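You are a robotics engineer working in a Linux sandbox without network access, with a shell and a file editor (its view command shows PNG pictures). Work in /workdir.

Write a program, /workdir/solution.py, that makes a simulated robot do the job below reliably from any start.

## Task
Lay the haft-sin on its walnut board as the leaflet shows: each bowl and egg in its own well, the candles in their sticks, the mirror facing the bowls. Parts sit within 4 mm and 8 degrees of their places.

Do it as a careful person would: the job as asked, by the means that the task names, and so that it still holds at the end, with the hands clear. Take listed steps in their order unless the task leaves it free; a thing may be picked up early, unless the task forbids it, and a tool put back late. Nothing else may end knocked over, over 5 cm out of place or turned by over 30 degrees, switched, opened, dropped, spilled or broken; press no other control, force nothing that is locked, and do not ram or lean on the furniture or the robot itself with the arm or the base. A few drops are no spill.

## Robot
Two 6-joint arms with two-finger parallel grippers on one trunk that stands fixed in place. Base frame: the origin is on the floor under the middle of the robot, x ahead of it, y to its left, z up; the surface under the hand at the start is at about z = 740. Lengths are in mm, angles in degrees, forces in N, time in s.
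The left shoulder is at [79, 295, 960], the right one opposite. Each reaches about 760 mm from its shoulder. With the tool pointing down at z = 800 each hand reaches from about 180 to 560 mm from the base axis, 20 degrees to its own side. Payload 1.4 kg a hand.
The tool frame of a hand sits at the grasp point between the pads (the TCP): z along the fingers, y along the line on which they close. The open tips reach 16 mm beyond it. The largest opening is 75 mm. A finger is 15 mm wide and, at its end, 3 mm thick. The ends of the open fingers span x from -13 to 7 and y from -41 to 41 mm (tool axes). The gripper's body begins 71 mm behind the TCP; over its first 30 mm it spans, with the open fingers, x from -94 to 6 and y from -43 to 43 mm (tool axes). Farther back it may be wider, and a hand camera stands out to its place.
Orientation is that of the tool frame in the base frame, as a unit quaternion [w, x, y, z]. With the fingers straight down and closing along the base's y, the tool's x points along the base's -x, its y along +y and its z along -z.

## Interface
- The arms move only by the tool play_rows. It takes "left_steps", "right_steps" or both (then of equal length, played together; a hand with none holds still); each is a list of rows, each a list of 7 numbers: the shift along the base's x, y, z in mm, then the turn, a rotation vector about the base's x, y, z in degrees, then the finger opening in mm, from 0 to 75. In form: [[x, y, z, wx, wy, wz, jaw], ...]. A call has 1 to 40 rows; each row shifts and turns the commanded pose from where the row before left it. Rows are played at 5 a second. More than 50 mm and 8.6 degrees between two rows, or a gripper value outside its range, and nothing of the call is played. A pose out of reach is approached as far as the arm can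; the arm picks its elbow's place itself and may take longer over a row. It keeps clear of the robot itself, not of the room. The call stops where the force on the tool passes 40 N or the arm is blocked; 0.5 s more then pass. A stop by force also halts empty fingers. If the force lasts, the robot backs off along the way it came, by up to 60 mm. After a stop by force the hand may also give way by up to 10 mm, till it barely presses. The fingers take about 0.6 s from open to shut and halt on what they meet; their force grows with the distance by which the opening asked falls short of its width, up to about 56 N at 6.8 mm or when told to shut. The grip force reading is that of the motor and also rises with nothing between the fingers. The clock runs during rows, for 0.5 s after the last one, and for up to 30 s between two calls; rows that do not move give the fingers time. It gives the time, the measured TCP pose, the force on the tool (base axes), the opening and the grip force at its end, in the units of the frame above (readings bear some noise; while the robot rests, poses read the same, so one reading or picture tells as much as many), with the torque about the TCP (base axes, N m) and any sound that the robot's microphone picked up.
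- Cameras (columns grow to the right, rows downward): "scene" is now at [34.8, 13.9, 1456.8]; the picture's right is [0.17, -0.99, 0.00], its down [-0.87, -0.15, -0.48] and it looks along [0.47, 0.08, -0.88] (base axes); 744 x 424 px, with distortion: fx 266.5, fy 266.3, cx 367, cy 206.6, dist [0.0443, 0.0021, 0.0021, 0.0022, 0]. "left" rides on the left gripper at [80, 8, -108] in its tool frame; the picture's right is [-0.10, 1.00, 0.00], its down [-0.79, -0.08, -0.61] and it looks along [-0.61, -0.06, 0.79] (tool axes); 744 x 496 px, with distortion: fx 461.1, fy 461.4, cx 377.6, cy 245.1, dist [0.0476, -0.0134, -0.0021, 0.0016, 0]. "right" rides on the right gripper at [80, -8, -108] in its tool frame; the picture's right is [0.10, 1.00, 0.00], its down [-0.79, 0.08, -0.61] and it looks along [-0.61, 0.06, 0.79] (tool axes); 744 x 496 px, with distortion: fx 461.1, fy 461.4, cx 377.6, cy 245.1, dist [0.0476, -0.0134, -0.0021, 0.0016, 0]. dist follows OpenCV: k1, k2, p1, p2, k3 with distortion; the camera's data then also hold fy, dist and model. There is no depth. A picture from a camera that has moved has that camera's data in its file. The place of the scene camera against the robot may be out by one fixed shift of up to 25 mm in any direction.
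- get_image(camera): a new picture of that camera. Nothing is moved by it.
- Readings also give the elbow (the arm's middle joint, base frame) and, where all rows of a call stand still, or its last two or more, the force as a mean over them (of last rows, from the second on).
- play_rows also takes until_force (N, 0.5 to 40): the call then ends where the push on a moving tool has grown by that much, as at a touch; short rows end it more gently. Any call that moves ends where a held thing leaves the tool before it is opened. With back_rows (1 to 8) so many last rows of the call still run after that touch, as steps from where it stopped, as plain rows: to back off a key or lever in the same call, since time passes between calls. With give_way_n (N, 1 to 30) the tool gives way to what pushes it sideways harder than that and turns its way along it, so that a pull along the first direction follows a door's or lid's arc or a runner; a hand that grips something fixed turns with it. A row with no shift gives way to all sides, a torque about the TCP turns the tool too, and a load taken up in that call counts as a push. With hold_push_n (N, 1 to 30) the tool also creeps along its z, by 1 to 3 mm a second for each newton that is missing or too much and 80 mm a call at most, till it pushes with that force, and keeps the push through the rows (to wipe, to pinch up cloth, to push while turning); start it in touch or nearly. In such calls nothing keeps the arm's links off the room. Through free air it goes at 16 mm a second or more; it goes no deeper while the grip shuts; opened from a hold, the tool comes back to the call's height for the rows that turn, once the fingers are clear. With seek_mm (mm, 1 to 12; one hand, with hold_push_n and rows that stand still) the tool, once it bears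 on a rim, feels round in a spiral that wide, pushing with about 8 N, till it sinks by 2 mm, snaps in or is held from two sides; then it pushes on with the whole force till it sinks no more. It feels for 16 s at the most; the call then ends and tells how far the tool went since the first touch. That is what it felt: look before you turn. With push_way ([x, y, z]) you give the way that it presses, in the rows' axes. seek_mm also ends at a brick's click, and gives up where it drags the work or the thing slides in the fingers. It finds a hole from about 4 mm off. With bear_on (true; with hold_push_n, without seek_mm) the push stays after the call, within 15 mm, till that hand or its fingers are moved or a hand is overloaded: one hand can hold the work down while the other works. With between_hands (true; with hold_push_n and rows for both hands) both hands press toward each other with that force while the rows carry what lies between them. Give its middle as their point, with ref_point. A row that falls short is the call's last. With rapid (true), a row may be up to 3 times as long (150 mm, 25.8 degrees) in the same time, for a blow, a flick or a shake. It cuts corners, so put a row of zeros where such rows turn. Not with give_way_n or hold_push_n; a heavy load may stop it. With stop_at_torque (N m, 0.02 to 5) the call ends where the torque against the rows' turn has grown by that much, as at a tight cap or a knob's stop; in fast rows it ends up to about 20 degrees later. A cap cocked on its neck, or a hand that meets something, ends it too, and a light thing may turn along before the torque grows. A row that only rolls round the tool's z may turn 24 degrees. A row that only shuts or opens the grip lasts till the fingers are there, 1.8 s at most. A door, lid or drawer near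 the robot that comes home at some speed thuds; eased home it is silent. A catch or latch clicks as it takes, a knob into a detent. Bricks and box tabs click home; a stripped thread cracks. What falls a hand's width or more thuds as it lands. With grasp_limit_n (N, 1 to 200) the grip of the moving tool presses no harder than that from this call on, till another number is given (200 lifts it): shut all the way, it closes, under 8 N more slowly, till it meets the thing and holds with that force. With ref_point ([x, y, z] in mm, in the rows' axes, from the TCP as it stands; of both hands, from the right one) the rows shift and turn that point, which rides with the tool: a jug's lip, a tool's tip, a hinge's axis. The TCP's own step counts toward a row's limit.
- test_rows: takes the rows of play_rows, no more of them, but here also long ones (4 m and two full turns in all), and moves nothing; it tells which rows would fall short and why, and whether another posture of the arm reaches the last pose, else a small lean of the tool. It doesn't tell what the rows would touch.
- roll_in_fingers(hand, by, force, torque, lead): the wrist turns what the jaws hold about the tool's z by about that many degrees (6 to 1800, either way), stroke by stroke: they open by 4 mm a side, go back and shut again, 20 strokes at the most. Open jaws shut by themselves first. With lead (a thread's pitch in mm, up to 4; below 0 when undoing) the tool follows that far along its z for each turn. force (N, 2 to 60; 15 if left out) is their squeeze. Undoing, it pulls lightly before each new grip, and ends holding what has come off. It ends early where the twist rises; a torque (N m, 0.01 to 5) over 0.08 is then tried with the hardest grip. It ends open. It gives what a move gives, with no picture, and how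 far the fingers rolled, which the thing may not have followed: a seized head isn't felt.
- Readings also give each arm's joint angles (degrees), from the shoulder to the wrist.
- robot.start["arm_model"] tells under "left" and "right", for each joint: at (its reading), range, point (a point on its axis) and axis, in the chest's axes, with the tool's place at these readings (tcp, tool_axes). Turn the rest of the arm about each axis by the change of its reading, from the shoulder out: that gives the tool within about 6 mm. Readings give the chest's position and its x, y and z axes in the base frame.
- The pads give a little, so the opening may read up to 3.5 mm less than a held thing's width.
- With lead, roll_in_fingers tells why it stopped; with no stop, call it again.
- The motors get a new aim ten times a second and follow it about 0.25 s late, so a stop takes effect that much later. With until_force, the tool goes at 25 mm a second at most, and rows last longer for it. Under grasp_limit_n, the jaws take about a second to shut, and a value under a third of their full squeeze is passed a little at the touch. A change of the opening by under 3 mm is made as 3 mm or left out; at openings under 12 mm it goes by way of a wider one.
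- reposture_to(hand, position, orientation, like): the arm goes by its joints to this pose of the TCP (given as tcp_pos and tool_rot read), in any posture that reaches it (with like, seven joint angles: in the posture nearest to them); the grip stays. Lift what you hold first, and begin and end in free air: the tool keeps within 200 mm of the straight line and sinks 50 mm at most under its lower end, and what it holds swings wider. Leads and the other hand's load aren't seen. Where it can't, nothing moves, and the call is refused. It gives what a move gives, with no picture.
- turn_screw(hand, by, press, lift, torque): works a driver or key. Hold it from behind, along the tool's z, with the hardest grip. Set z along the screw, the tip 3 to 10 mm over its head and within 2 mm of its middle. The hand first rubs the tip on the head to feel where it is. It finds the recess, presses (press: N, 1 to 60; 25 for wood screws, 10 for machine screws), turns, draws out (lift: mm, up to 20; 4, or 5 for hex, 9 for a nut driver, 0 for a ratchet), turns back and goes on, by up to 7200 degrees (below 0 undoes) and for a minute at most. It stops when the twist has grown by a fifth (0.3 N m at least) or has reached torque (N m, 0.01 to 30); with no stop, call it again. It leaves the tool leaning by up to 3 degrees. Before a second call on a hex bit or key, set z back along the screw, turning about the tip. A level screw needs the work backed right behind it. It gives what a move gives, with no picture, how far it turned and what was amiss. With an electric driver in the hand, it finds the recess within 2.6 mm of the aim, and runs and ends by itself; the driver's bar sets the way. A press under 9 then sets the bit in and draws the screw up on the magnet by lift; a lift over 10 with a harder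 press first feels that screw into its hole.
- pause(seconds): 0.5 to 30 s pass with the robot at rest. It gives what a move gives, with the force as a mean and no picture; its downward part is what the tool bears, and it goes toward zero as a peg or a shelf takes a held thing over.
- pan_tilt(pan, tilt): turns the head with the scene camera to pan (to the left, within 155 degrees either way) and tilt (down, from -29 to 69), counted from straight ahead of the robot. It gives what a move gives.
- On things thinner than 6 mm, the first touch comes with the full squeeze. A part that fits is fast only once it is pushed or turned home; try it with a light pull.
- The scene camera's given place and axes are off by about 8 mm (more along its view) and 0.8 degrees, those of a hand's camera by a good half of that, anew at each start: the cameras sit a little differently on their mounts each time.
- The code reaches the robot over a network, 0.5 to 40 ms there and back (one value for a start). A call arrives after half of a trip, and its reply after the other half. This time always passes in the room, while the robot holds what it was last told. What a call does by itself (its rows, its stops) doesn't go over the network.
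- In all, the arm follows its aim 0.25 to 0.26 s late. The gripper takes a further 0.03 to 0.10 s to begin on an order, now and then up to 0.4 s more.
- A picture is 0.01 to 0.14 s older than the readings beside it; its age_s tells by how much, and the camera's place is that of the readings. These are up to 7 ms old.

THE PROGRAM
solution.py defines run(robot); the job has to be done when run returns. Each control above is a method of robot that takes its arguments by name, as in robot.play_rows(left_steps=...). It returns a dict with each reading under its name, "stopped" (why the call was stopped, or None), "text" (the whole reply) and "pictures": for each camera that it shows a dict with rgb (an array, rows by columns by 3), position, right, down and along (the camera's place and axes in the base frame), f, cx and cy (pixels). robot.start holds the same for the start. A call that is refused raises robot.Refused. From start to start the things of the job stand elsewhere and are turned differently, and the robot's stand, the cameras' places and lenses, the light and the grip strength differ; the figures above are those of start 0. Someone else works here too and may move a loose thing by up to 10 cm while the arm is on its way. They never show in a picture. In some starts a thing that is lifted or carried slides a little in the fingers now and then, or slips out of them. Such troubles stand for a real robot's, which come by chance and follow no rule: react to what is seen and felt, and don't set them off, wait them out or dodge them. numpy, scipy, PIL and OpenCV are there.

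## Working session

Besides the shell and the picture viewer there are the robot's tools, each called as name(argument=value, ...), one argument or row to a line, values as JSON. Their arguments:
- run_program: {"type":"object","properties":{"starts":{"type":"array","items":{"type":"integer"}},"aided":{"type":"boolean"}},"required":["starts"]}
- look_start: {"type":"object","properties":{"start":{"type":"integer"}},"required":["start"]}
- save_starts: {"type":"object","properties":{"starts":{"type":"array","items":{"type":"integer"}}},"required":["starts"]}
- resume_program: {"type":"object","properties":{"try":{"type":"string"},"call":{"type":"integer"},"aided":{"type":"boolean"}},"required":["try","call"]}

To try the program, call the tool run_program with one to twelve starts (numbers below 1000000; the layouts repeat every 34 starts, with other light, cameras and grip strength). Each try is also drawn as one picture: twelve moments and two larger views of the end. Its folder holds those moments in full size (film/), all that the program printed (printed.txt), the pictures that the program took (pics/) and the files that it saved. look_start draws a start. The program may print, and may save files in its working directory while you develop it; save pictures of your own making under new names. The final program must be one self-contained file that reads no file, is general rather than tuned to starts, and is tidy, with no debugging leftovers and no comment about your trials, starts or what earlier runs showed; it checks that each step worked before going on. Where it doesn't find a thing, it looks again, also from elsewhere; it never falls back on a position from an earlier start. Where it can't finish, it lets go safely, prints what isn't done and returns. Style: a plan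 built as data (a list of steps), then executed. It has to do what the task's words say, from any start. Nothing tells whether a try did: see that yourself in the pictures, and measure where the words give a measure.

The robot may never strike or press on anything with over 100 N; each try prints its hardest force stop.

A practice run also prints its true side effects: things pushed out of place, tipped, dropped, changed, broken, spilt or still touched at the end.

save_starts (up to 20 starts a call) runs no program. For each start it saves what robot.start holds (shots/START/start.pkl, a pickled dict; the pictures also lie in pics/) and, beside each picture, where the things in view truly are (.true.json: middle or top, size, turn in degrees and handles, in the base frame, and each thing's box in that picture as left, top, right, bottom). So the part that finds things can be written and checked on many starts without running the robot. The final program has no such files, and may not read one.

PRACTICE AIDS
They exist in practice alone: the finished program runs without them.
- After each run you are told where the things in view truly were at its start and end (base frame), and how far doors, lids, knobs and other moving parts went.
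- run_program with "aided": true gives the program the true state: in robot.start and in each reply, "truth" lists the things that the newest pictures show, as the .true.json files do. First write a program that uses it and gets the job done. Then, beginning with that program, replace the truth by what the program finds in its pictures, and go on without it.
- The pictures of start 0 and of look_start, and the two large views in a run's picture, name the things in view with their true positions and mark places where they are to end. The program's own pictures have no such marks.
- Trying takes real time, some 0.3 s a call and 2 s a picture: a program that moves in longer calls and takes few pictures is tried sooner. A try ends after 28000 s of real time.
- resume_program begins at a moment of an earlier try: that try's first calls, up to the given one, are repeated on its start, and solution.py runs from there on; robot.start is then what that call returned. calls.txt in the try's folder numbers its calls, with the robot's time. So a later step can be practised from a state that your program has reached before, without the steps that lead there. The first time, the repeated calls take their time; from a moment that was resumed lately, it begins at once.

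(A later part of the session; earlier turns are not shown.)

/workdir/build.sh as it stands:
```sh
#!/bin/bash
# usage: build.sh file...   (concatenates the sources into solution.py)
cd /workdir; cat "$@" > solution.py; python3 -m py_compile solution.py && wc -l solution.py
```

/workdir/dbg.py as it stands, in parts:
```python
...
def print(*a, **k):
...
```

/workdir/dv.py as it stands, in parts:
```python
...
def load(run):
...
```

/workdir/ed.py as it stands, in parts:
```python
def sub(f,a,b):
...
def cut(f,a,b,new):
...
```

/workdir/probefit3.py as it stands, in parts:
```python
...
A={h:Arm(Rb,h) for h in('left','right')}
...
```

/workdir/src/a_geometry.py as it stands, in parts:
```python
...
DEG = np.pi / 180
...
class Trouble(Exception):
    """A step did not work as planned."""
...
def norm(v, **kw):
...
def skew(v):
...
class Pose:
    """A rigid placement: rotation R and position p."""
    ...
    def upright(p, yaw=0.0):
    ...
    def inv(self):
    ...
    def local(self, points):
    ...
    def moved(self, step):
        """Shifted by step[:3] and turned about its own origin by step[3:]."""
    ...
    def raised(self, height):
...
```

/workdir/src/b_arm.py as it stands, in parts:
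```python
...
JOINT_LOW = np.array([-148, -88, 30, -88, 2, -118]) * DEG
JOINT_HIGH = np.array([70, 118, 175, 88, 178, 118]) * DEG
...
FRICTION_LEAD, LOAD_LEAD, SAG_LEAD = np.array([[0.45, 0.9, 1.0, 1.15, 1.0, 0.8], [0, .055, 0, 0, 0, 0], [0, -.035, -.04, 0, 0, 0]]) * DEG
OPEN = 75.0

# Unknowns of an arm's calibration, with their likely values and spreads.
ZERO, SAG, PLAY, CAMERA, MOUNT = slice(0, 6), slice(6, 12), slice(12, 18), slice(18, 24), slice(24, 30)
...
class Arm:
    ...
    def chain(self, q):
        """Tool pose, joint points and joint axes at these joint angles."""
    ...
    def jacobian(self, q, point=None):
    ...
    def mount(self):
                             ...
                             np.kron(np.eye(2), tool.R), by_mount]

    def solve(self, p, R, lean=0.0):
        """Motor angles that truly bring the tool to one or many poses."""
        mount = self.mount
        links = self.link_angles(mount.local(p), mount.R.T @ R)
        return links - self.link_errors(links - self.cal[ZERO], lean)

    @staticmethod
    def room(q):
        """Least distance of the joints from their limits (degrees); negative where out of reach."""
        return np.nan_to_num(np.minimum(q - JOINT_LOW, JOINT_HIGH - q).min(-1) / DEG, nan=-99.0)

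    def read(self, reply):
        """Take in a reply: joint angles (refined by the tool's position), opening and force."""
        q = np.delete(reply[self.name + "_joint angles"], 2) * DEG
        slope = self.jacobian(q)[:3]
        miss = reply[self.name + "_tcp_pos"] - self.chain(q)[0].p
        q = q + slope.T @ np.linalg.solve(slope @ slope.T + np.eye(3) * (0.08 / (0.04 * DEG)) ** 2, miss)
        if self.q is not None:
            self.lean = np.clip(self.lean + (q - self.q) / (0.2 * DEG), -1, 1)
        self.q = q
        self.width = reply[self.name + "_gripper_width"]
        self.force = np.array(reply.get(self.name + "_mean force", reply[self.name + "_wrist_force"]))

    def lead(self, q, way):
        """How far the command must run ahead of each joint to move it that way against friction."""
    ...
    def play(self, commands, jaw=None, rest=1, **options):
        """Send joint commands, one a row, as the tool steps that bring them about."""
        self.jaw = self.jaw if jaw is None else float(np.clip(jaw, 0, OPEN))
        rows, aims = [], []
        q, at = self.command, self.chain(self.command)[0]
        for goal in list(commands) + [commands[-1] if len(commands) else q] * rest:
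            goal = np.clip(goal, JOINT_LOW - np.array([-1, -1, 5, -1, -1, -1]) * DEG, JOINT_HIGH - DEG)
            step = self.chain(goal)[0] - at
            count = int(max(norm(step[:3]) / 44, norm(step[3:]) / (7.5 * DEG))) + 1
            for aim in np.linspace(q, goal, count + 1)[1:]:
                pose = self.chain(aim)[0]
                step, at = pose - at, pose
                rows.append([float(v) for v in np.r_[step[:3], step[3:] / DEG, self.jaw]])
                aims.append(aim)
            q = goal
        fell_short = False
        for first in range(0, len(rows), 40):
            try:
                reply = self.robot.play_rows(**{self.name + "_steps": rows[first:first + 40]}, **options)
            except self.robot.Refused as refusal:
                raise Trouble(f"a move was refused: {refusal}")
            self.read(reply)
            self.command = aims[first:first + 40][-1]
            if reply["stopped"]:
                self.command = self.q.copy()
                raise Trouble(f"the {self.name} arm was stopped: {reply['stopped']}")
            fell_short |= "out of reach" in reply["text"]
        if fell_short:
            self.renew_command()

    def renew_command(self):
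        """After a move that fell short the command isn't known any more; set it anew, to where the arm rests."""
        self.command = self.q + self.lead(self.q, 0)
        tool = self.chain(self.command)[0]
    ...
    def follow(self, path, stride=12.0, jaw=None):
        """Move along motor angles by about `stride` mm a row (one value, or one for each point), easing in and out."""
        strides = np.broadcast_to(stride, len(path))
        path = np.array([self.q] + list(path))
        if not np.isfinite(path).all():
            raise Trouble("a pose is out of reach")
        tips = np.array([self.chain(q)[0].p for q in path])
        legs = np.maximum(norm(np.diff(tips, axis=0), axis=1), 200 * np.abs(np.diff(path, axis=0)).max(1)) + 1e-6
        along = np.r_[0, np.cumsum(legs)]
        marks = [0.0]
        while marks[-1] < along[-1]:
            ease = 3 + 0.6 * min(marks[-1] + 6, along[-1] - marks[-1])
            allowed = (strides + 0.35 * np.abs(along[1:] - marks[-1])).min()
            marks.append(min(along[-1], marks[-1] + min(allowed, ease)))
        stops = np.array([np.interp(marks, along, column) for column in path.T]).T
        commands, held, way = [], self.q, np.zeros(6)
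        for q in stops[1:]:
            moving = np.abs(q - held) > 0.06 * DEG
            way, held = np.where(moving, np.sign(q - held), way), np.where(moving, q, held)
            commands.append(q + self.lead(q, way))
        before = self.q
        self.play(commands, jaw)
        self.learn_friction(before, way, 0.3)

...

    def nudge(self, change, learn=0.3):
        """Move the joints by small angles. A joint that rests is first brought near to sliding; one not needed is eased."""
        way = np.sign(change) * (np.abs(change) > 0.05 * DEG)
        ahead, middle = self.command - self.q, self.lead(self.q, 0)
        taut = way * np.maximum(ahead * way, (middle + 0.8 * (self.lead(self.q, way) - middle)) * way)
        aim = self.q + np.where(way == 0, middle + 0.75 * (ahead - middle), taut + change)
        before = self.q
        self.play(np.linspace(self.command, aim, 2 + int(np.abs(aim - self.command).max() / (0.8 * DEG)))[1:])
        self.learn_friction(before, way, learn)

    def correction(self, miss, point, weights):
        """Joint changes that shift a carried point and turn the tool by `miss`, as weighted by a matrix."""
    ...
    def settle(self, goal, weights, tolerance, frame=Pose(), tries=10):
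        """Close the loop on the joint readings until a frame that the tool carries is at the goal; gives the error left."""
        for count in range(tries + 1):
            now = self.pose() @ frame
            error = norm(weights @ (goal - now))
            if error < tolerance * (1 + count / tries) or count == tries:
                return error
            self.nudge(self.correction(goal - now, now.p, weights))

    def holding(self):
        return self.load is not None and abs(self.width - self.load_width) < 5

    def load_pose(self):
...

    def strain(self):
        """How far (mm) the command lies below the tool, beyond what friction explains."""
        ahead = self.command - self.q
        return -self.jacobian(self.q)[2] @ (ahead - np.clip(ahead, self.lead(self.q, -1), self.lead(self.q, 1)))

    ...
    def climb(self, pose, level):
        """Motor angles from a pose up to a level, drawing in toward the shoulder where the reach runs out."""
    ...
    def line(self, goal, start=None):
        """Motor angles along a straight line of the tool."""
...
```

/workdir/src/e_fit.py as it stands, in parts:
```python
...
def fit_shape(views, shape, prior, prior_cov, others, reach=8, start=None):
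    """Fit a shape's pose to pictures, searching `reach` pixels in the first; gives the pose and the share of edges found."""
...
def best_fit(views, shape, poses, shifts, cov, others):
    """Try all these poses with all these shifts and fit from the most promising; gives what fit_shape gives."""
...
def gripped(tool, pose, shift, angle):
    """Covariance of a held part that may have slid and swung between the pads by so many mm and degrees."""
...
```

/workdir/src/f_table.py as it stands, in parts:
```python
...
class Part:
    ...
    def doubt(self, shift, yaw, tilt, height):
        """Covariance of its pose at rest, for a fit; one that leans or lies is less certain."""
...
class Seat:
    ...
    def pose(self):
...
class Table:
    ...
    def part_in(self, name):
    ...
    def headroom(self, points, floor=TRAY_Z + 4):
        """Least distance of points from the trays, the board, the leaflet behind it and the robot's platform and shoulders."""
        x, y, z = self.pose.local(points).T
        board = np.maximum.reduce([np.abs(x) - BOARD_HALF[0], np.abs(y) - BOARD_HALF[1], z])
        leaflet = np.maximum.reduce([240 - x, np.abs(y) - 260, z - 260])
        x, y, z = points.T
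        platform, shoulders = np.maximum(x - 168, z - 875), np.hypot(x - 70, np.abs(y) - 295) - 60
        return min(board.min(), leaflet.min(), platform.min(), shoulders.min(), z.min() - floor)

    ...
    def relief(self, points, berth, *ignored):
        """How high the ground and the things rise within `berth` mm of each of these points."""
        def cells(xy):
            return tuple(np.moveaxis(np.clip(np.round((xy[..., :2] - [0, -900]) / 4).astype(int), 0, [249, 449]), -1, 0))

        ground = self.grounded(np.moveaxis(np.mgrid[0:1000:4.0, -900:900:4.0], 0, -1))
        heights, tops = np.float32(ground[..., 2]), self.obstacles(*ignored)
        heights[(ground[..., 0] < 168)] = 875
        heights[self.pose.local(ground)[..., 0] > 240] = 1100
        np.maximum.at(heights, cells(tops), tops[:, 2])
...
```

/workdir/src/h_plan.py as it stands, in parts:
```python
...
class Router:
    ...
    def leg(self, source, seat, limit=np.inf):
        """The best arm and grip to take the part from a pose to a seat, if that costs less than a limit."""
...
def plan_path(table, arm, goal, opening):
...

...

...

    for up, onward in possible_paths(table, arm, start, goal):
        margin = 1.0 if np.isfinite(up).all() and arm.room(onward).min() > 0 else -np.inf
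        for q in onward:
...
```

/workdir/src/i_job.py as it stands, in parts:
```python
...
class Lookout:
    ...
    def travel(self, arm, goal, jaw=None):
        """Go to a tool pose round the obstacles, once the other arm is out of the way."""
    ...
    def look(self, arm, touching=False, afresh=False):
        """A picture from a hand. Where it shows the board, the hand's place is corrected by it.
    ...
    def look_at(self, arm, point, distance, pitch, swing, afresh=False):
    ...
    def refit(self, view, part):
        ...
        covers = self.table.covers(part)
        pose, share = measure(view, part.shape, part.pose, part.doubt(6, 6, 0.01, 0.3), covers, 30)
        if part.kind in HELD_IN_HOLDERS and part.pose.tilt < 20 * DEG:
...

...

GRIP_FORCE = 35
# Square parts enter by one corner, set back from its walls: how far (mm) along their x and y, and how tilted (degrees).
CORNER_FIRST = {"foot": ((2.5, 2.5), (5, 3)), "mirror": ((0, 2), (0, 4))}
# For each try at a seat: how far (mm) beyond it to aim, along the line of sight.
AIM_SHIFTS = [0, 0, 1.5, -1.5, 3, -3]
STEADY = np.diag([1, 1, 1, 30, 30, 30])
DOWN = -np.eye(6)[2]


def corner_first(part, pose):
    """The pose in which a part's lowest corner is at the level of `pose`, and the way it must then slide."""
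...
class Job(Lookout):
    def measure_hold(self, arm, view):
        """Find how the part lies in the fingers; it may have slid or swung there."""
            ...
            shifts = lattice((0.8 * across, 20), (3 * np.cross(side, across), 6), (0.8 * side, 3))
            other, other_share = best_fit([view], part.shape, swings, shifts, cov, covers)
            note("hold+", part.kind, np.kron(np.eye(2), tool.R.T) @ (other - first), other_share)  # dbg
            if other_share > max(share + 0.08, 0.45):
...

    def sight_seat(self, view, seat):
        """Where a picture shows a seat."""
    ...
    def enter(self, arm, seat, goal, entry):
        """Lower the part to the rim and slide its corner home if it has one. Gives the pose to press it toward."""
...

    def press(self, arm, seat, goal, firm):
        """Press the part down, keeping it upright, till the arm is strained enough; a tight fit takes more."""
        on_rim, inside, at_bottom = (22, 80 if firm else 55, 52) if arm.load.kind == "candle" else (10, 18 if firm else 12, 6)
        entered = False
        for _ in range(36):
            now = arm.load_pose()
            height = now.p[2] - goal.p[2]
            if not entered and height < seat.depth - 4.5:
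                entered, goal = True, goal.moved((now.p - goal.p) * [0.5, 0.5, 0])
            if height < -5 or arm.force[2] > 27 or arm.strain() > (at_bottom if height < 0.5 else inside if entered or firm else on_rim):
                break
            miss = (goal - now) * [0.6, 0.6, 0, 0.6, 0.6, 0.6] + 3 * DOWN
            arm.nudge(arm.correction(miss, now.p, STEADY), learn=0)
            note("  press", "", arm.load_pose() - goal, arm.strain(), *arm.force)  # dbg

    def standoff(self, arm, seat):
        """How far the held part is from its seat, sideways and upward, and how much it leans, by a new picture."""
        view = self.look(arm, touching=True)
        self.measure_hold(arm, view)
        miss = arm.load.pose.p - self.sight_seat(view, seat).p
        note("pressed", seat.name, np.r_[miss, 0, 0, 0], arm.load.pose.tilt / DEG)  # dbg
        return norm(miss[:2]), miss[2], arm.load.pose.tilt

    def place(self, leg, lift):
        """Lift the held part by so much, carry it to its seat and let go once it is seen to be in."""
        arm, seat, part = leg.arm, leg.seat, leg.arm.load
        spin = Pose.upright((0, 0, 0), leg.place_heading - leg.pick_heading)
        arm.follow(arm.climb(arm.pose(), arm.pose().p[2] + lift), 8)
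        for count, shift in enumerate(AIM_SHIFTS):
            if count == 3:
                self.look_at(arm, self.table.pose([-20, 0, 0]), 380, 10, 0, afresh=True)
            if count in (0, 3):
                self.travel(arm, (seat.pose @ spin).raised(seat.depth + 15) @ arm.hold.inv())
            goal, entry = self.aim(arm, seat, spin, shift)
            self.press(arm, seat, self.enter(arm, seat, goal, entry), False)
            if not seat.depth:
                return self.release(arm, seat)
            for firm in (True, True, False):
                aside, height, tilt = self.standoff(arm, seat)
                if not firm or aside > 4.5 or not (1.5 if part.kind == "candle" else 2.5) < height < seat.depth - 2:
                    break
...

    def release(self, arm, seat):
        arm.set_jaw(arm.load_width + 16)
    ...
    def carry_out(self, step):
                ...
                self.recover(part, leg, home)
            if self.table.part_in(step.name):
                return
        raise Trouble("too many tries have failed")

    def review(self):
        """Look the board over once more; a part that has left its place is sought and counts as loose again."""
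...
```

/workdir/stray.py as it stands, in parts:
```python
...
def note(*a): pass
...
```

```bash
cd /workdir && export OMP_NUM_THREADS=1 && cat ed.py && cat > e1.py <<'EOF'
from ed import *
sub('b_arm.py','''OPEN = 75.0
''','''STIFFNESS = np.array([8, 8, 8, 1, 1, 1])
# Balls round the hand's camera and fingers (tool frame, radius), for keeping clear of the robot itself.
HAND_BALLS = np.array([[86, 0, -121, 27], [-15, 34, -14, 31], [-15, -34, -14, 31], [-4, 50, -60, 22], [-4, -50, -60, 22]])
OPEN = 75.0
''')
cut('b_arm.py','''    @staticmethod
    def room(q):''','''    def read(self, reply):''','''    def body_gap(self, q):
        """Least distance (mm) of the hand from the robot's platform and from its own shoulder, at one or many motor angles."""
        balls = self.tool(HAND_BALLS[:, :3])
        for pivot, axis, angle in zip(self.points[::-1], self.axes[::-1], np.moveaxis(q, -1, 0)[::-1, ..., None, None]):
            along = pivot + ((balls - pivot) @ axis)[..., None] * axis
            balls = along + np.cos(angle) * (balls - along) + np.sin(angle) * (balls - along) @ skew(axis).T
        x, y, z = np.moveaxis(balls - self.root, -1, 0)
        platform = norm(np.maximum([x - 98, self.side * y - 128, z + 102], 0), axis=0)
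        column, shoulder = np.hypot(np.hypot(x, y), np.maximum(z, 0)) - 42, norm([x, y, z], axis=0) - 63
        return (np.minimum.reduce([platform, column, shoulder]) - HAND_BALLS[:, 3]).min(-1)

    def room(self, q):
        """About how many degrees the joints can turn before a limit or the robot's body stops them; negative where out of reach."""
        to_limits = np.minimum(q - JOINT_LOW, JOINT_HIGH - q).min(-1) / DEG
        return np.nan_to_num(np.minimum(to_limits, (self.body_gap(q) - 12) / 1.5), nan=-99.0)

''')
sub('b_arm.py','''        if fell_short:
            self.renew_command()
''','''        if fell_short:
            left_over = norm(self.chain(self.command)[0].p - self.chain(self.q)[0].p)
            self.renew_command()
            if left_over > 25:
                raise Trouble(f"the {self.name} arm fell short")
''')
cut('b_arm.py','''    def nudge(self''','''        before = self.q
        self.play(np.linspace(self.command, aim''','''    def nudge(self, change, learn=0.3, load=0.0):
        """Move the joints by small angles. A joint that rests is first brought near to sliding; one not needed is eased.

        `load` is the lead that each joint needs besides, to keep up a push."""
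        way = np.sign(change) * (np.abs(change) > 0.05 * DEG)
        ahead, middle = self.command - self.q, self.lead(self.q, 0) + load
        taut = way * np.maximum(ahead * way, (middle + 0.8 * (self.lead(self.q, way) - self.lead(self.q, 0))) * way)
        aim = self.q + np.where(way == 0, middle + 0.75 * (ahead - middle), taut + change)
''')
sub('b_arm.py','''            if error < tolerance * (1 + count / tries) or count == tries:
                return error
            self.nudge(self.correction(goal - now, now.p, weights))
''','''            if error < tolerance * (1 + count / tries) or count == tries:
                break
            self.nudge(self.correction(goal - now, now.p, weights))
        if error > 5:
            self.renew_command()
        return error
''')
sub('b_arm.py','''    def strain(self):''','''    def giving(self, point):
        """How the joints give for each mm that a push from below lifts a carried point."""
        levers = self.jacobian(self.q + self.cal[ZERO], self.mount.local(point))[2]
        return levers / STIFFNESS / (levers / STIFFNESS @ levers)

    def strain(self):''')
sub('f_table.py','''        """Least distance of points from the trays, the board, the leaflet behind it and the robot's platform and shoulders."""''','''        """Least distance of points from the trays, the board and the leaflet behind it."""''')
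sub('f_table.py','''        x, y, z = points.T
        platform, shoulders = np.maximum(x - 168, z - 875), np.hypot(x - 70, np.abs(y) - 295) - 60
        return min(board.min(), leaflet.min(), platform.min(), shoulders.min(), z.min() - floor)''','''        return min(board.min(), leaflet.min(), points[:, 2].min() - floor)''')
sub('f_table.py','''        heights[(ground[..., 0] < 168)] = 875
''','')
sub('h_plan.py','''        margin = 1.0 if np.isfinite(up).all() and arm.room(onward).min() > 0 else -np.inf''','''        margin = 1.0 if np.isfinite(up).all() and arm.room(onward).min() > min(0, arm.room(arm.q) - 1) else -np.inf''')
sub('i_job.py','''part.doubt(6, 6, 0.01, 0.3), covers, 30)''','''part.doubt(6, 6, 0.01, 0.5 if view.on_board else 2.5), covers, 30)''')
sub('i_job.py','''            other, other_share = best_fit([view], part.shape, swings, shifts, cov, covers)
''','''            other = best_fit([view], part.shape, swings, shifts, cov, covers)[0]
            other, other_share = fit_shape([view], part.shape, first, gripped(tool, first, 8, 8), covers, 0, other)
''')
cut('i_job.py','''    def press(self''','''    def release(self''','''    def press(self, arm, seat, goal, firm):
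        """Press the part straight down till it rests on the bottom or the arm is strained enough; a tight fit takes more."""
        tight = arm.load.kind == "candle"
        on_rim, inside = (22, 80 if firm else 55) if tight else (10, 18 if firm else 12)
        entered, heights = False, []
        for _ in range(40):
            now, strain = arm.load_pose(), max(arm.strain(), 0)
            heights.append(now.p[2] - goal.p[2] + FLEX * strain)
            if not entered and heights[-1] < seat.depth - 4:
                entered, goal = True, goal.moved((now.p - goal.p) * [0.5, 0.5, 0])
            creeping = tight and (len(heights) < 4 or heights[-4] - heights[-1] > 0.6)
            resting = heights[-1] < 1 + tight and strain > 6 and not creeping
            if resting or heights[-1] < -5 or arm.force[2] > 27 or strain > (inside if entered or firm else on_rim):
                break
            sunk, giving = np.clip(heights[-2] - heights[-1], 0, 3) if len(heights) > 1 else 3, arm.giving(now.p)
            miss = (goal - now) * [0.6, 0.6, 0, 0.6, 0.6, 0.6] + sunk * DOWN
            arm.nudge(arm.correction(miss, now.p, STEADY) - (3 - sunk) * giving, 0, -strain * giving)
            note("  press", "", (arm.load_pose() - goal) - FLEX * max(arm.strain(), 0) * DOWN, arm.strain(), *arm.force)  # dbg

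    def standoff(self, arm, seat):
        """How far the held part is from its seat, by a new picture."""
        view = self.look(arm, touching=True)
        self.measure_hold(arm, view)
        miss = arm.load.pose.p - self.sight_seat(view, seat).p
        note("pressed", seat.name, np.r_[miss, 0, 0, 0], arm.load.pose.tilt / DEG)  # dbg
        return miss

    def press_home(self, arm, seat):
        """Press again while pictures show the part partly in. Gives how high it stands, and whether it can be let go."""
        part = arm.load
        tight = part.kind == "candle"
        for tries_left in (2, 1, 0):
            miss = self.standoff(arm, seat)
            centred, height = norm(miss[:2]) < (12 if tight else 4.5), miss[2]
            if not (tries_left and centred and (1.5 if tight else 2.5) < height < seat.depth - 2):
                break
            self.press(arm, seat, Pose.upright(part.pose.p - miss * [0.5, 0.5, 1], part.pose.yaw), True)
        return height, centred and (height < seat.depth - 4 if tight else abs(height) < 4 and part.pose.tilt < 6 * DEG)

    def place(self, leg, lift):
        """Lift the held part by so much, carry it to its seat and let go once it is seen to be in."""
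        arm, seat, part = leg.arm, leg.seat, leg.arm.load
        spin = Pose.upright((0, 0, 0), leg.place_heading - leg.pick_heading)
        arm.follow(arm.climb(arm.pose(), arm.pose().p[2] + lift), 8)
        for count, shift in enumerate(AIM_SHIFTS):
            if count == 3:
                self.look_at(arm, self.table.pose([-20, 0, 0]), 380, 10, 0, afresh=True)
            if count in (0, 3):
                self.travel(arm, (seat.pose @ spin).raised(seat.depth + 15) @ arm.hold.inv())
            goal, entry = self.aim(arm, seat, spin, shift)
            self.press(arm, seat, self.enter(arm, seat, goal, entry), False)
            height, seated = self.press_home(arm, seat) if seat.depth else (0, True)
            if seated:
                return self.release(arm, seat)
            arm.follow(arm.line(arm.pose().raised(max(seat.depth - height, 0) + 10)), 4)
        raise Trouble(f"the {part.kind} doesn't go into its place")

''')
sub('i_job.py','''DOWN = -np.eye(6)[2]
''','''DOWN = -np.eye(6)[2]
# The links bend too: by this share of the strain a pressing hand stands higher than the motors tell.
FLEX = 0.08
''')
EOF
python3 e1.py && cat > probechk.py <<'EOF'
exec(open('probefit3.py').read().split('def fr')[0])
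m=np.array([A[h].body_gap(q) for h,q in B]);print(np.percentile(m,[0,2,10,50,90,98,100]))
print('free',np.percentile([A[h].body_gap(q) for h,q in F],[0,2,10,50]))
for h,q in(('right',(-15,-24,144,42,97,22)),('left',(-15,-31,143,40,85,-7)),('left',(9,4,150,11,88,-1)),('right',(-4,-41,135,64,97,13)),('right',(-4,-16,161,14,114,48)),('right',(-9,-15,159,17,66,-48)),('right',(8,-16,142,40,91,4))): print(A[h].body_gap(np.array(q)*DEG))
print(A['left'].room(np.zeros((3,4,6))).shape)
EOF
python3 probechk.py; cat plantest.py
```

```text
def sub(f,a,b):
    f='src/'+f;s=open(f).read(); assert s.count(a)==1,(f,a,s.count(a)); open(f,'w').write(s.replace(a,b))
def cut(f,a,b,new):
    f='src/'+f;s=open(f).read(); i=s.index(a); j=s.index(b,i); open(f,'w').write(s[:i]+new+s[j:])
{'left': array([  80.91,    7.57, -108.49]), 'right': array([  79.84,   -6.93, -107.4 ])}
[-25.29 -21.86 -12.25  -3.2    2.47   7.39  15.23]
free [-21.64 -12.9   -7.79  15.62]
0.8318889070616535
-9.35632128324886
-3.7994542798092112
-2.4757339732579595
-4.489035609197728
-7.486116491162122
-5.08670734620388
(3, 4)
from dv import *
import time
def world(s):
    class Rb: start=pickle.load(open(f'shots/{s}/start.pkl','rb'))
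    T=[]
    for c in('scene','left','right'):
        j=json.load(open(f'shots/{s}/pics/000_{c}.true.json'));j=j if isinstance(j,list) else j['things']
        for t in j:
            if not any(u['name']==t['name'] and u['centre']==t['centre'] for u in T): T.append(t)
    B=[t for t in T if 'board' in t['name']][0];tb=Table(Pose.upright(np.array(B['centre'])+[0,0,11],(B['yaw']+90)*DEG))
    for t in T:
        if t['name'] in KIND: tb.add(Part(KIND[t['name']],tpose(t)))
    return tb,[Arm(Rb,h) for h in('left','right')]
def txt(tb,p,l):
    t=f"{p.kind[:3]}:{l.arm.name[0]}{l.pitch/DEG:.0f}"+"'"*(l.grip.cost>0)+('' if l.seat.depth else f'@{l.seat.offset.p[0]:.0f},{l.seat.offset.p[1]:.0f}')
    for w,pose,h in(('P',p.pose,l.pick_heading),('S',l.seat.pose,l.place_heading)):
        tool=grasp_pose(pose,l.grip,l.pitch,h);e=l.arm.solve(tool.p,tool.R)[2]/DEG
        tools=comings(tool)+goings(tool);op=spare_opening(l.grip)
        g,u=min([(min(hand_distance(x,op,u.pose(u.shape.skin)) for x in tools),u.kind) for u in tb.things(p)])
        if g<7: t+=f"[{w}{g:.0f}{u[:4]}]"
        if e<52: t+=f"[{w}e{e:.0f}]"
    return t
def carry(tb,p,l):
    a=l.arm;tool=grasp_pose(p.pose,l.grip,l.pitch,l.pick_heading);a.load=p;a.hold=tool.inv()@p.pose;a.width=l.grip.width
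    st=tool.raised(14+(16 if tb.holder_of(p) else 0));a.q=a.solve(st.p,st.R);goal=grasp_pose(l.seat.pose,l.grip,l.pitch,l.place_heading).raised(l.seat.depth+15)
    try: path,gaps=plan_path(tb,a,goal,a.width)
    finally: a.load=None
    P=np.array([(a.pose(q)@a.hold)(p.shape.points)[:,2].min() for q in path]);X=np.array([a.pose(q).p for q in path])
    fall=P-tb.grounded(X[:,:2])[:,2];ds=np.r_[0,norm(np.diff(X,axis=0),axis=1)];return fall,ds,X,gaps
if __name__=='__main__':
  F=[];im=[]
  for s in range(int(sys.argv[1]),34,int(sys.argv[2])):
    tb,A=world(s);t0=time.time();o=[];fl=[];pic=np.full((400,1000,3),255,np.uint8);px=lambda x:np.int32(np.c_[500-(x[:,1]-tb.pose.p[1]),200-(x[:,0]-tb.pose.p[0])])
    for u in tb.things(): cv2.polylines(pic,[px(u.pose(ring(u.shape.radius,0)))],True,(0,0,0))
    cv2.polylines(pic,[px(tb.pose([[-115,-170,0],[115,-170,0],[115,170,0],[-115,170,0]]))],True,(0,0,0))
    for st in PLAN:
        base=tb if st.base is None else tb.part_in(st.base);seat=Seat(st.name,base,Pose(st.offset),st.depth);n=0
        while not tb.part_in(st.name) and n<6:
            try: p,l=plan_move(tb,A,st.kind,seat);fall,ds,X,gaps=carry(tb,p,l)
            except Trouble as e: o.append(str(e).upper() if 'found' not in str(e) else '');break
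            t=txt(tb,p,l);n+=1;fl.append(f'{fall.max():.0f}');F.append((fall@ds/ds.sum(),ds.sum(),ds[fall>45].sum()/ds.sum()))
            for u,v,f in zip(px(X),px(X)[1:],fall): cv2.line(pic,tuple(map(int,u)),tuple(map(int,v)),(0,160,0) if f<30 else (0,160,255) if f<55 else (0,0,255),2)
            if p.pose.p[2]<749 and p.kind not in HELD_IN_HOLDERS: tb.vacated.append(p.pose)
            p.pose,p.seat=l.seat.pose,l.seat
            if n>1 or '[' in t or '@' in t or p.kind in('mirror',) or l.pitch<-.2: o.append(t)
    print(s,*o,'|',*fl,f'{time.time()-t0:.0f}s',flush=True);im.append(pic)
  print(np.mean(F,0));mont(im[:6],f'v/routes{sys.argv[1]}.png',2,.8)
```

```bash
cd /workdir && export OMP_NUM_THREADS=1 && (python3 plantest.py 0 2 > pt0.txt 2>&1 & python3 plantest.py 1 2 > pt1.txt 2>&1; wait); cat pt0.txt pt1.txt | sort -n | cut -d'|' -f1 | cut -c1-260
```

```text
0 pin:r25@-72,80 foo:r40 mir:r45 
[ 22.36 346.05   0.06]
[ 22.37 358.99   0.06]
1 mir:r45 
2 foo:r20@-38,-80 foo:l30 pin:r15@0,-246 yel:r15@-17,-389 mir:r65'  
3 foo:r15@-38,-80 foo:l25 mir:r55' 
4 foo:r20@-38,-80 foo:l30 pin:r15@2,-236 mir:r55'[Se50] 
5 foo:r35'@-72,80 foo:l25 mir:r55'  
6 foo:r30'@-38,80 foo:r30 mir:r30 pin:r15@-72,-0 pin:l30 
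7 mir:r35 pin:r10@-72,-80 pin:l35 
8 mir:r15 
9 foo:r30'@-72,80 foo:l35 mir:r50 pin:r15@-72,-0 pin:l35 
10 mir:r25 
11 mir:r30 pin:r15@-72,-80 pin:l35 
12 mir:r40 pin:r15@-72,0 pin:l35 
13 yel:r15@2,-391 foo:r35 mir:r35 sam:l10@-72,80 sam:r45 pin:r15@-72,0 pin:l35 
14 mir:r35 pin:r15@-72,0 pin:l35 
15 mir:r45 
16 foo:r25'[Se49] mir:r30 pin:r15@-72,0 pin:l35 
17 mir:r30 pin:r15@-72,0 pin:l35 
18 foo:r20@-38,-80 foo:l15 yel:r15@25,-232 pin:r15@35,-388 mir:r65'[Se51] pin:r15@-72,-80 pin:l15 
19 mir:r50' pin:r15@-72,0 pin:l35 
20 mir:r35 pin:r15@-72,-0 pin:l30 
21 mir:r45 
22 mir:r35 pin:r15@-72,-80 pin:l35 
23 mir:r45 
24 foo:r30'@-72,0 foo:l30 can:l60'[Pe45] yel:r15@19,-248 pin:r15@1,-403 mir:r65' pin:r15@-72,-80 pin:l15 
25  mir:r35 pin:r15@-72,0 pin:l30 
26 foo:r20@-38,-80 foo:l30 yel:r15@33,-235 pin:r15@51,-390 mir:r65' pin:r15@-72,-80 pin:l15  
27 mir:r30 pin:r5@-72,-80 pin:l10 
28 mir:r15 
29 mir:r20 
30 mir:r35 
31 mir:r35 pin:r15@-72,0 pin:l30 
32 mir:r25 
33 mir:r25 
```

```bash
cd /workdir && export OMP_NUM_THREADS=1 && cat > e2.py <<'EOF'
from ed import *
sub('i_job.py','''            if self.table.part_in(step.name):
                return
        raise Trouble("too many tries have failed")''','''            if self.table.part_in(step.name):
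                return
            if len(part.failed_legs) >= MOST_FAILURES:
                break
        raise Trouble("too many tries have failed")''')
sub('i_job.py','''GRIP_FORCE = 35
''','''GRIP_FORCE = 35
MOST_FAILURES = 6
''')
EOF
python3 e2.py && ./build.sh src/*.py dbg.py
```

```text
2106 solution.py
```

run_program(
  starts=[120,200,188,198,212,231],
  aided=true,
)

```text
start 120: the program ran to its end; ended at 944 s after 628 calls; force stops 0; side effects: none; picture: runs/024_start120/film.png
truly, at the start (base frame, mm): walnut haft-sin board middle [461.0, 144.0, 751.0], turned -93.0 degrees; garlic bowl middle [383.0, 409.0, 772.0], turned -90.0 degrees; sumac bowl middle [464.0, 530.0, 764.0], turned -90.0 degrees; oleaster bowl middle [382.0, 495.0, 768.0], turned -90.0 degrees; apple bowl middle [465.0, 374.0, 779.0], turned -90.0 degrees; sprout bowl middle [546.0, 496.0, 774.0], turned -90.0 degrees; pudding bowl middle [465.0, 452.0, 762.0], turned -90.0 degrees; pink painted egg ornament middle [398.0, -218.0, 776.0], turned -89.0 degrees; brass candlestick middle [474.0, -89.0, 778.0], turned -89.0 degrees; red candle middle [553.0, -85.0, 786.0], turned -89.0 degrees; yellow painted egg ornament middle [396.0, -118.0, 776.0], turned -89.0 degrees; brass candlestick middle [476.0, -245.0, 778.0], turned -89.0 degrees; red candle middle [556.0, -245.0, 786.0], turned -89.0 degrees; brass mirror foot middle [475.0, -167.0, 756.0], turned -89.0 degrees; arched mirror middle [568.0, -165.0, 801.0], turned -89.0 degrees; white candle tray middle [480.0, -166.0, 750.0], turned -89.0 degrees
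truly, at the end (base frame, mm): walnut haft-sin board middle [461.0, 144.0, 751.0], turned -93.0 degrees; garlic bowl middle [394.0, 266.0, 782.0], turned -114.0 degrees; sumac bowl middle [390.0, 187.0, 774.0], turned -159.0 degrees; coin bowl middle [387.0, 107.0, 776.0], turned -143.0 degrees; oleaster bowl middle [384.0, 26.0, 778.0], turned -162.0 degrees; apple bowl middle [468.0, 223.0, 789.0], turned -111.0 degrees; sprout bowl middle [464.0, 143.0, 784.0], turned -113.0 degrees; pudding bowl middle [461.0, 63.0, 772.0], turned -91.0 degrees; pink painted egg ornament middle [471.0, 286.0, 786.0], turned -85.0 degrees; brass candlestick middle [544.0, 252.0, 788.0], turned -51.0 degrees; red candle middle [544.0, 252.0, 849.0], turned -57.0 degrees; yellow painted egg ornament middle [459.0, 1.0, 786.0], turned -60.0 degrees; brass candlestick middle [534.0, 29.0, 788.0], turned -62.0 degrees; red candle middle [534.0, 29.0, 849.0], turned -61.0 degrees; brass mirror foot middle [544.0, 141.0, 766.0], turned -92.0 degrees; arched mirror middle [545.0, 142.0, 819.0], turned -92.0 degrees
The haft-sin is laid.
calls 628 pics 136 time 943.6 cpu 64

start 200: the program ran to its end; ended at 1038 s after 696 calls; force stops 0; side effects: none; picture: runs/024_start200/film.png
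truly, at the start (base frame, mm): walnut haft-sin board middle [370.0, 90.0, 751.0], turned -90.0 degrees; garlic bowl middle [288.0, 362.0, 772.0], turned -90.0 degrees; sumac bowl middle [370.0, 483.0, 764.0], turned -90.0 degrees; coin bowl middle [452.0, 362.0, 766.0], turned -90.0 degrees; oleaster bowl middle [288.0, 448.0, 768.0], turned -90.0 degrees; apple bowl middle [370.0, 327.0, 779.0], turned -90.0 degrees; sprout bowl middle [448.0, 460.0, 774.0], turned 35.0 degrees; pudding bowl middle [370.0, 405.0, 762.0], turned -90.0 degrees; pink painted egg ornament middle [295.0, -280.0, 776.0], turned -87.0 degrees; brass candlestick middle [368.0, -148.0, 778.0], turned -87.0 degrees; red candle middle [447.0, -143.0, 786.0], turned -87.0 degrees; yellow painted egg ornament middle [291.0, -180.0, 776.0], turned -87.0 degrees; brass candlestick middle [398.0, -295.0, 778.0], turned -7.0 degrees; red candle middle [455.0, -302.0, 786.0], turned -87.0 degrees; brass mirror foot middle [371.0, -226.0, 756.0], turned -87.0 degrees; arched mirror middle [464.0, -222.0, 801.0], turned -87.0 degrees
truly, at the end (base frame, mm): walnut haft-sin board middle [370.0, 90.0, 751.0], turned -90.0 degrees; garlic bowl middle [297.0, 210.0, 782.0], turned 166.0 degrees; sumac bowl middle [299.0, 130.0, 774.0], turned -167.0 degrees; coin bowl middle [297.0, 51.0, 776.0], turned -155.0 degrees; oleaster bowl middle [298.0, -30.0, 778.0], turned 166.0 degrees; apple bowl middle [373.0, 169.0, 789.0], turned -125.0 degrees; sprout bowl middle [374.0, 91.0, 784.0], turned 19.0 degrees; pudding bowl middle [374.0, 11.0, 772.0], turned 171.0 degrees; pink painted egg ornament middle [373.0, 233.0, 786.0], turned -54.0 degrees; brass candlestick middle [447.0, 202.0, 788.0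], turned -36.0 degrees; red candle middle [448.0, 202.0, 849.0], turned -51.0 degrees; yellow painted egg ornament middle [374.0, -52.0, 786.0], turned -60.0 degrees; brass candlestick middle [447.0, -22.0, 788.0], turned 26.0 degrees; red candle middle [447.0, -22.0, 849.0], turned -52.0 degrees; brass mirror foot middle [453.0, 91.0, 766.0], turned -90.0 degrees; arched mirror middle [453.0, 91.0, 819.0], turned -91.0 degrees
foot: the grip missed the foot; trying again
Looking about: the yellow egg has been moved
The haft-sin is laid.
calls 696 pics 146 time 1037.7 cpu 94

start 188: the program ran to its end; ended at 980 s after 683 calls; force stops 0; side effects: none; picture: runs/024_start188/film.png
truly, at the start (base frame, mm): walnut haft-sin board middle [461.0, 144.0, 751.0], turned -93.0 degrees; garlic bowl middle [383.0, 409.0, 772.0], turned -90.0 degrees; sumac bowl middle [464.0, 530.0, 764.0], turned -90.0 degrees; coin bowl middle [547.0, 410.0, 766.0], turned -90.0 degrees; oleaster bowl middle [382.0, 495.0, 768.0], turned -90.0 degrees; apple bowl middle [465.0, 374.0, 779.0], turned -90.0 degrees; sprout bowl middle [546.0, 496.0, 774.0], turned -90.0 degrees; pudding bowl middle [465.0, 452.0, 762.0], turned -90.0 degrees; pink painted egg ornament middle [398.0, -218.0, 776.0], turned -89.0 degrees; brass candlestick middle [474.0, -89.0, 778.0], turned -89.0 degrees; red candle middle [553.0, -85.0, 786.0], turned -89.0 degrees; yellow painted egg ornament middle [396.0, -118.0, 776.0], turned -89.0 degrees; brass candlestick middle [476.0, -245.0, 778.0], turned -89.0 degrees; red candle middle [556.0, -245.0, 786.0], turned -89.0 degrees; brass mirror foot middle [475.0, -167.0, 756.0], turned -89.0 degrees; arched mirror middle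 [568.0, -165.0, 801.0], turned -89.0 degrees
truly, at the end (base frame, mm): walnut haft-sin board middle [461.0, 144.0, 751.0], turned -93.0 degrees; garlic bowl middle [395.0, 267.0, 782.0], turned -114.0 degrees; sumac bowl middle [390.0, 187.0, 774.0], turned -160.0 degrees; coin bowl middle [387.0, 107.0, 776.0], turned -143.0 degrees; oleaster bowl middle [384.0, 28.0, 778.0], turned -161.0 degrees; apple bowl middle [468.0, 224.0, 789.0], turned -130.0 degrees; sprout bowl middle [465.0, 144.0, 784.0], turned -113.0 degrees; pudding bowl middle [461.0, 63.0, 772.0], turned -120.0 degrees; pink painted egg ornament middle [471.0, 286.0, 786.0], turned -86.0 degrees; brass candlestick middle [544.0, 253.0, 788.0], turned -52.0 degrees; red candle middle [544.0, 252.0, 849.0], turned -58.0 degrees; yellow painted egg ornament middle [458.0, 1.0, 786.0], turned -60.0 degrees; brass candlestick middle [533.0, 28.0, 788.0], turned -61.0 degrees; red candle middle [533.0, 28.0, 848.0], turned -62.0 degrees; brass mirror foot middle [544.0, 141.0, 766.0], turned -92.0 degrees; arched mirror middle [545.0, 141.0, 819.0], turned -92.0 degrees
The haft-sin is laid.
calls 683 pics 143 time 980.3 cpu 74

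start 198: the program ran to its end; ended at 939 s after 655 calls; force stops 0; side effects: none; picture: runs/024_start198/film.png
truly, at the start (base frame, mm): walnut haft-sin board middle [370.0, -10.0, 751.0], turned -90.0 degrees; garlic bowl middle [288.0, 262.0, 772.0], turned -90.0 degrees; sumac bowl middle [370.0, 383.0, 764.0], turned -90.0 degrees; coin bowl middle [452.0, 262.0, 766.0], turned -90.0 degrees; oleaster bowl middle [288.0, 348.0, 768.0], turned -90.0 degrees; apple bowl middle [370.0, 227.0, 779.0], turned -90.0 degrees; sprout bowl middle [467.0, 384.0, 774.0], turned 69.0 degrees; pudding bowl middle [370.0, 305.0, 762.0], turned -90.0 degrees; pink painted egg ornament middle [268.0, -368.0, 776.0], turned -96.0 degrees; brass candlestick middle [359.0, -248.0, 778.0], turned -96.0 degrees; red candle middle [438.0, -255.0, 786.0], turned -96.0 degrees; yellow painted egg ornament middle [278.0, -268.0, 776.0], turned -96.0 degrees; brass candlestick middle [342.0, -404.0, 778.0], turned -96.0 degrees; red candle middle [422.0, -414.0, 786.0], turned -96.0 degrees; brass mirror foot middle [362.0, -326.0, 756.0], turned 89.0 degrees; arched mirror middle [443.0, -336.0, 801.0], turned -96.0 degrees
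truly, at the end (base frame, mm): walnut haft-sin board middle [370.0, -10.0, 751.0], turned -90.0 degrees; garlic bowl middle [298.0, 110.0, 782.0], turned -85.0 degrees; sumac bowl middle [297.0, 30.0, 774.0], turned -154.0 degrees; coin bowl middle [297.0, -49.0, 776.0], turned -135.0 degrees; oleaster bowl middle [298.0, -129.0, 778.0], turned 165.0 degrees; apple bowl middle [373.0, 71.0, 789.0], turned -51.0 degrees; sprout bowl middle [374.0, -9.0, 784.0], turned -38.0 degrees; pudding bowl middle [373.0, -90.0, 772.0], turned 173.0 degrees; pink painted egg ornament middle [375.0, 133.0, 786.0], turned 29.0 degrees; brass candlestick middle [447.0, 102.0, 788.0], turned -61.0 degrees; red candle middle [449.0, -122.0, 849.0], turned -71.0 degrees; yellow painted egg ornament middle [375.0, -153.0, 786.0], turned 178.0 degrees; brass candlestick middle [448.0, -122.0, 788.0], turned -57.0 degrees; red candle middle [447.0, 102.0, 849.0], turned -36.0 degrees; brass mirror foot middle [453.0, -10.0, 766.0], turned 90.0 degrees; arched mirror middle [453.0, -9.0, 819.0], turned -90.0 degrees
sprouts: the sprouts isn't where it was; trying again
The haft-sin is laid.
calls 655 pics 147 time 939.2 cpu 87

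start 212: the program ran to its end; ended at 779 s after 527 calls; force stops 0; side effects: none; picture: runs/024_start212/film.png
truly, at the start (base frame, mm): walnut haft-sin board middle [359.0, -14.0, 751.0], turned -91.0 degrees; garlic bowl middle [286.0, 275.0, 772.0], turned -93.0 degrees; sumac bowl middle [375.0, 391.0, 764.0], turned -93.0 degrees; coin bowl middle [466.0, 264.0, 766.0], turned -97.0 degrees; oleaster bowl middle [291.0, 361.0, 768.0], turned -93.0 degrees; apple bowl middle [366.0, 236.0, 779.0], turned -93.0 degrees; sprout bowl middle [455.0, 351.0, 774.0], turned -93.0 degrees; pudding bowl middle [371.0, 313.0, 762.0], turned -93.0 degrees; pink painted egg ornament middle [288.0, -380.0, 776.0], turned -88.0 degrees; brass candlestick middle [362.0, -249.0, 778.0], turned -88.0 degrees; red candle middle [442.0, -244.0, 786.0], turned -88.0 degrees; yellow painted egg ornament middle [285.0, -280.0, 776.0], turned -88.0 degrees; brass candlestick middle [347.0, -396.0, 778.0], turned 100.0 degrees; red candle middle [447.0, -404.0, 786.0], turned -88.0 degrees; brass mirror foot middle [364.0, -327.0, 756.0], turned -88.0 degrees; arched mirror middle [457.0, -324.0, 801.0], turned -88.0 degrees
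truly, at the end (base frame, mm): walnut haft-sin board middle [360.0, -14.0, 751.0], turned -91.0 degrees; garlic bowl middle [291.0, 107.0, 782.0], turned -118.0 degrees; sumac bowl middle [288.0, 28.0, 774.0], turned -162.0 degrees; coin bowl middle [286.0, -52.0, 776.0], turned -150.0 degrees; oleaster bowl middle [284.0, -132.0, 778.0], turned 117.0 degrees; apple bowl middle [365.0, 66.0, 789.0], turned -40.0 degrees; sprout bowl middle [363.0, -13.0, 784.0], turned -98.0 degrees; pudding bowl middle [361.0, -93.0, 772.0], turned 170.0 degrees; pink painted egg ornament middle [366.0, 128.0, 786.0], turned 28.0 degrees; brass candlestick middle [439.0, 95.0, 788.0], turned -52.0 degrees; red candle middle [440.0, 96.0, 849.0], turned -50.0 degrees; yellow painted egg ornament middle [359.0, -157.0, 786.0], turned -17.0 degrees; brass candlestick middle [434.0, -128.0, 788.0], turned 145.0 degrees; red candle middle [435.0, -128.0, 849.0], turned -56.0 degrees; brass mirror foot middle [442.0, -15.0, 766.0], turned -91.0 degrees; arched mirror middle [442.0, -14.0, 819.0], turned -91.0 degrees
The haft-sin is laid.
calls 527 pics 120 time 778.5 cpu 70

start 231: the program ran to its end; ended at 899 s after 583 calls; force stops 0; side effects: none; picture: runs/024_start231/film.png
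truly, at the start (base frame, mm): walnut haft-sin board middle [340.0, 94.0, 751.0], turned -96.0 degrees; garlic bowl middle [296.0, 366.0, 772.0], turned -86.0 degrees; sumac bowl middle [370.0, 492.0, 764.0], turned -86.0 degrees; coin bowl middle [481.0, 402.0, 766.0], turned 1.0 degrees; oleaster bowl middle [291.0, 451.0, 768.0], turned -86.0 degrees; apple bowl middle [380.0, 336.0, 779.0], turned -86.0 degrees; sprout bowl middle [459.0, 488.0, 774.0], turned -101.0 degrees; pudding bowl middle [375.0, 414.0, 762.0], turned -86.0 degrees; pink painted egg ornament middle [292.0, -279.0, 776.0], turned -89.0 degrees; brass candlestick middle [367.0, -149.0, 778.0], turned -89.0 degrees; red candle middle [447.0, -145.0, 786.0], turned -89.0 degrees; yellow painted egg ornament middle [290.0, -179.0, 776.0], turned -89.0 degrees; brass candlestick middle [371.0, -305.0, 778.0], turned -89.0 degrees; red candle middle [451.0, -305.0, 786.0], turned -89.0 degrees; brass mirror foot middle [369.0, -227.0, 756.0], turned -89.0 degrees; arched mirror middle [462.0, -225.0, 801.0], turned -89.0 degrees
truly, at the end (base frame, mm): walnut haft-sin board middle [340.0, 94.0, 751.0], turned -96.0 degrees; garlic bowl middle [280.0, 221.0, 782.0], turned -173.0 degrees; sumac bowl middle [272.0, 141.0, 774.0], turned -177.0 degrees; coin bowl middle [263.0, 62.0, 776.0], turned -73.0 degrees; oleaster bowl middle [256.0, -17.0, 778.0], turned -169.0 degrees; apple bowl middle [350.0, 174.0, 789.0], turned -37.0 degrees; sprout bowl middle [343.0, 94.0, 784.0], turned -123.0 degrees; pudding bowl middle [336.0, 15.0, 772.0], turned 168.0 degrees; pink painted egg ornament middle [357.0, 237.0, 786.0], turned 76.0 degrees; brass candlestick middle [429.0, 198.0, 788.0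], turned -49.0 degrees; red candle middle [429.0, 198.0, 849.0], turned -66.0 degrees; yellow painted egg ornament middle [329.0, -48.0, 786.0], turned -22.0 degrees; brass candlestick middle [406.0, -25.0, 788.0], turned -48.0 degrees; red candle middle [406.0, -25.0, 849.0], turned -49.0 degrees; brass mirror foot middle [422.0, 87.0, 766.0], turned -95.0 degrees; arched mirror middle [422.0, 88.0, 819.0], turned -96.0 degrees
The haft-sin is laid.
calls 583 pics 129 time 898.6 cpu 76
```

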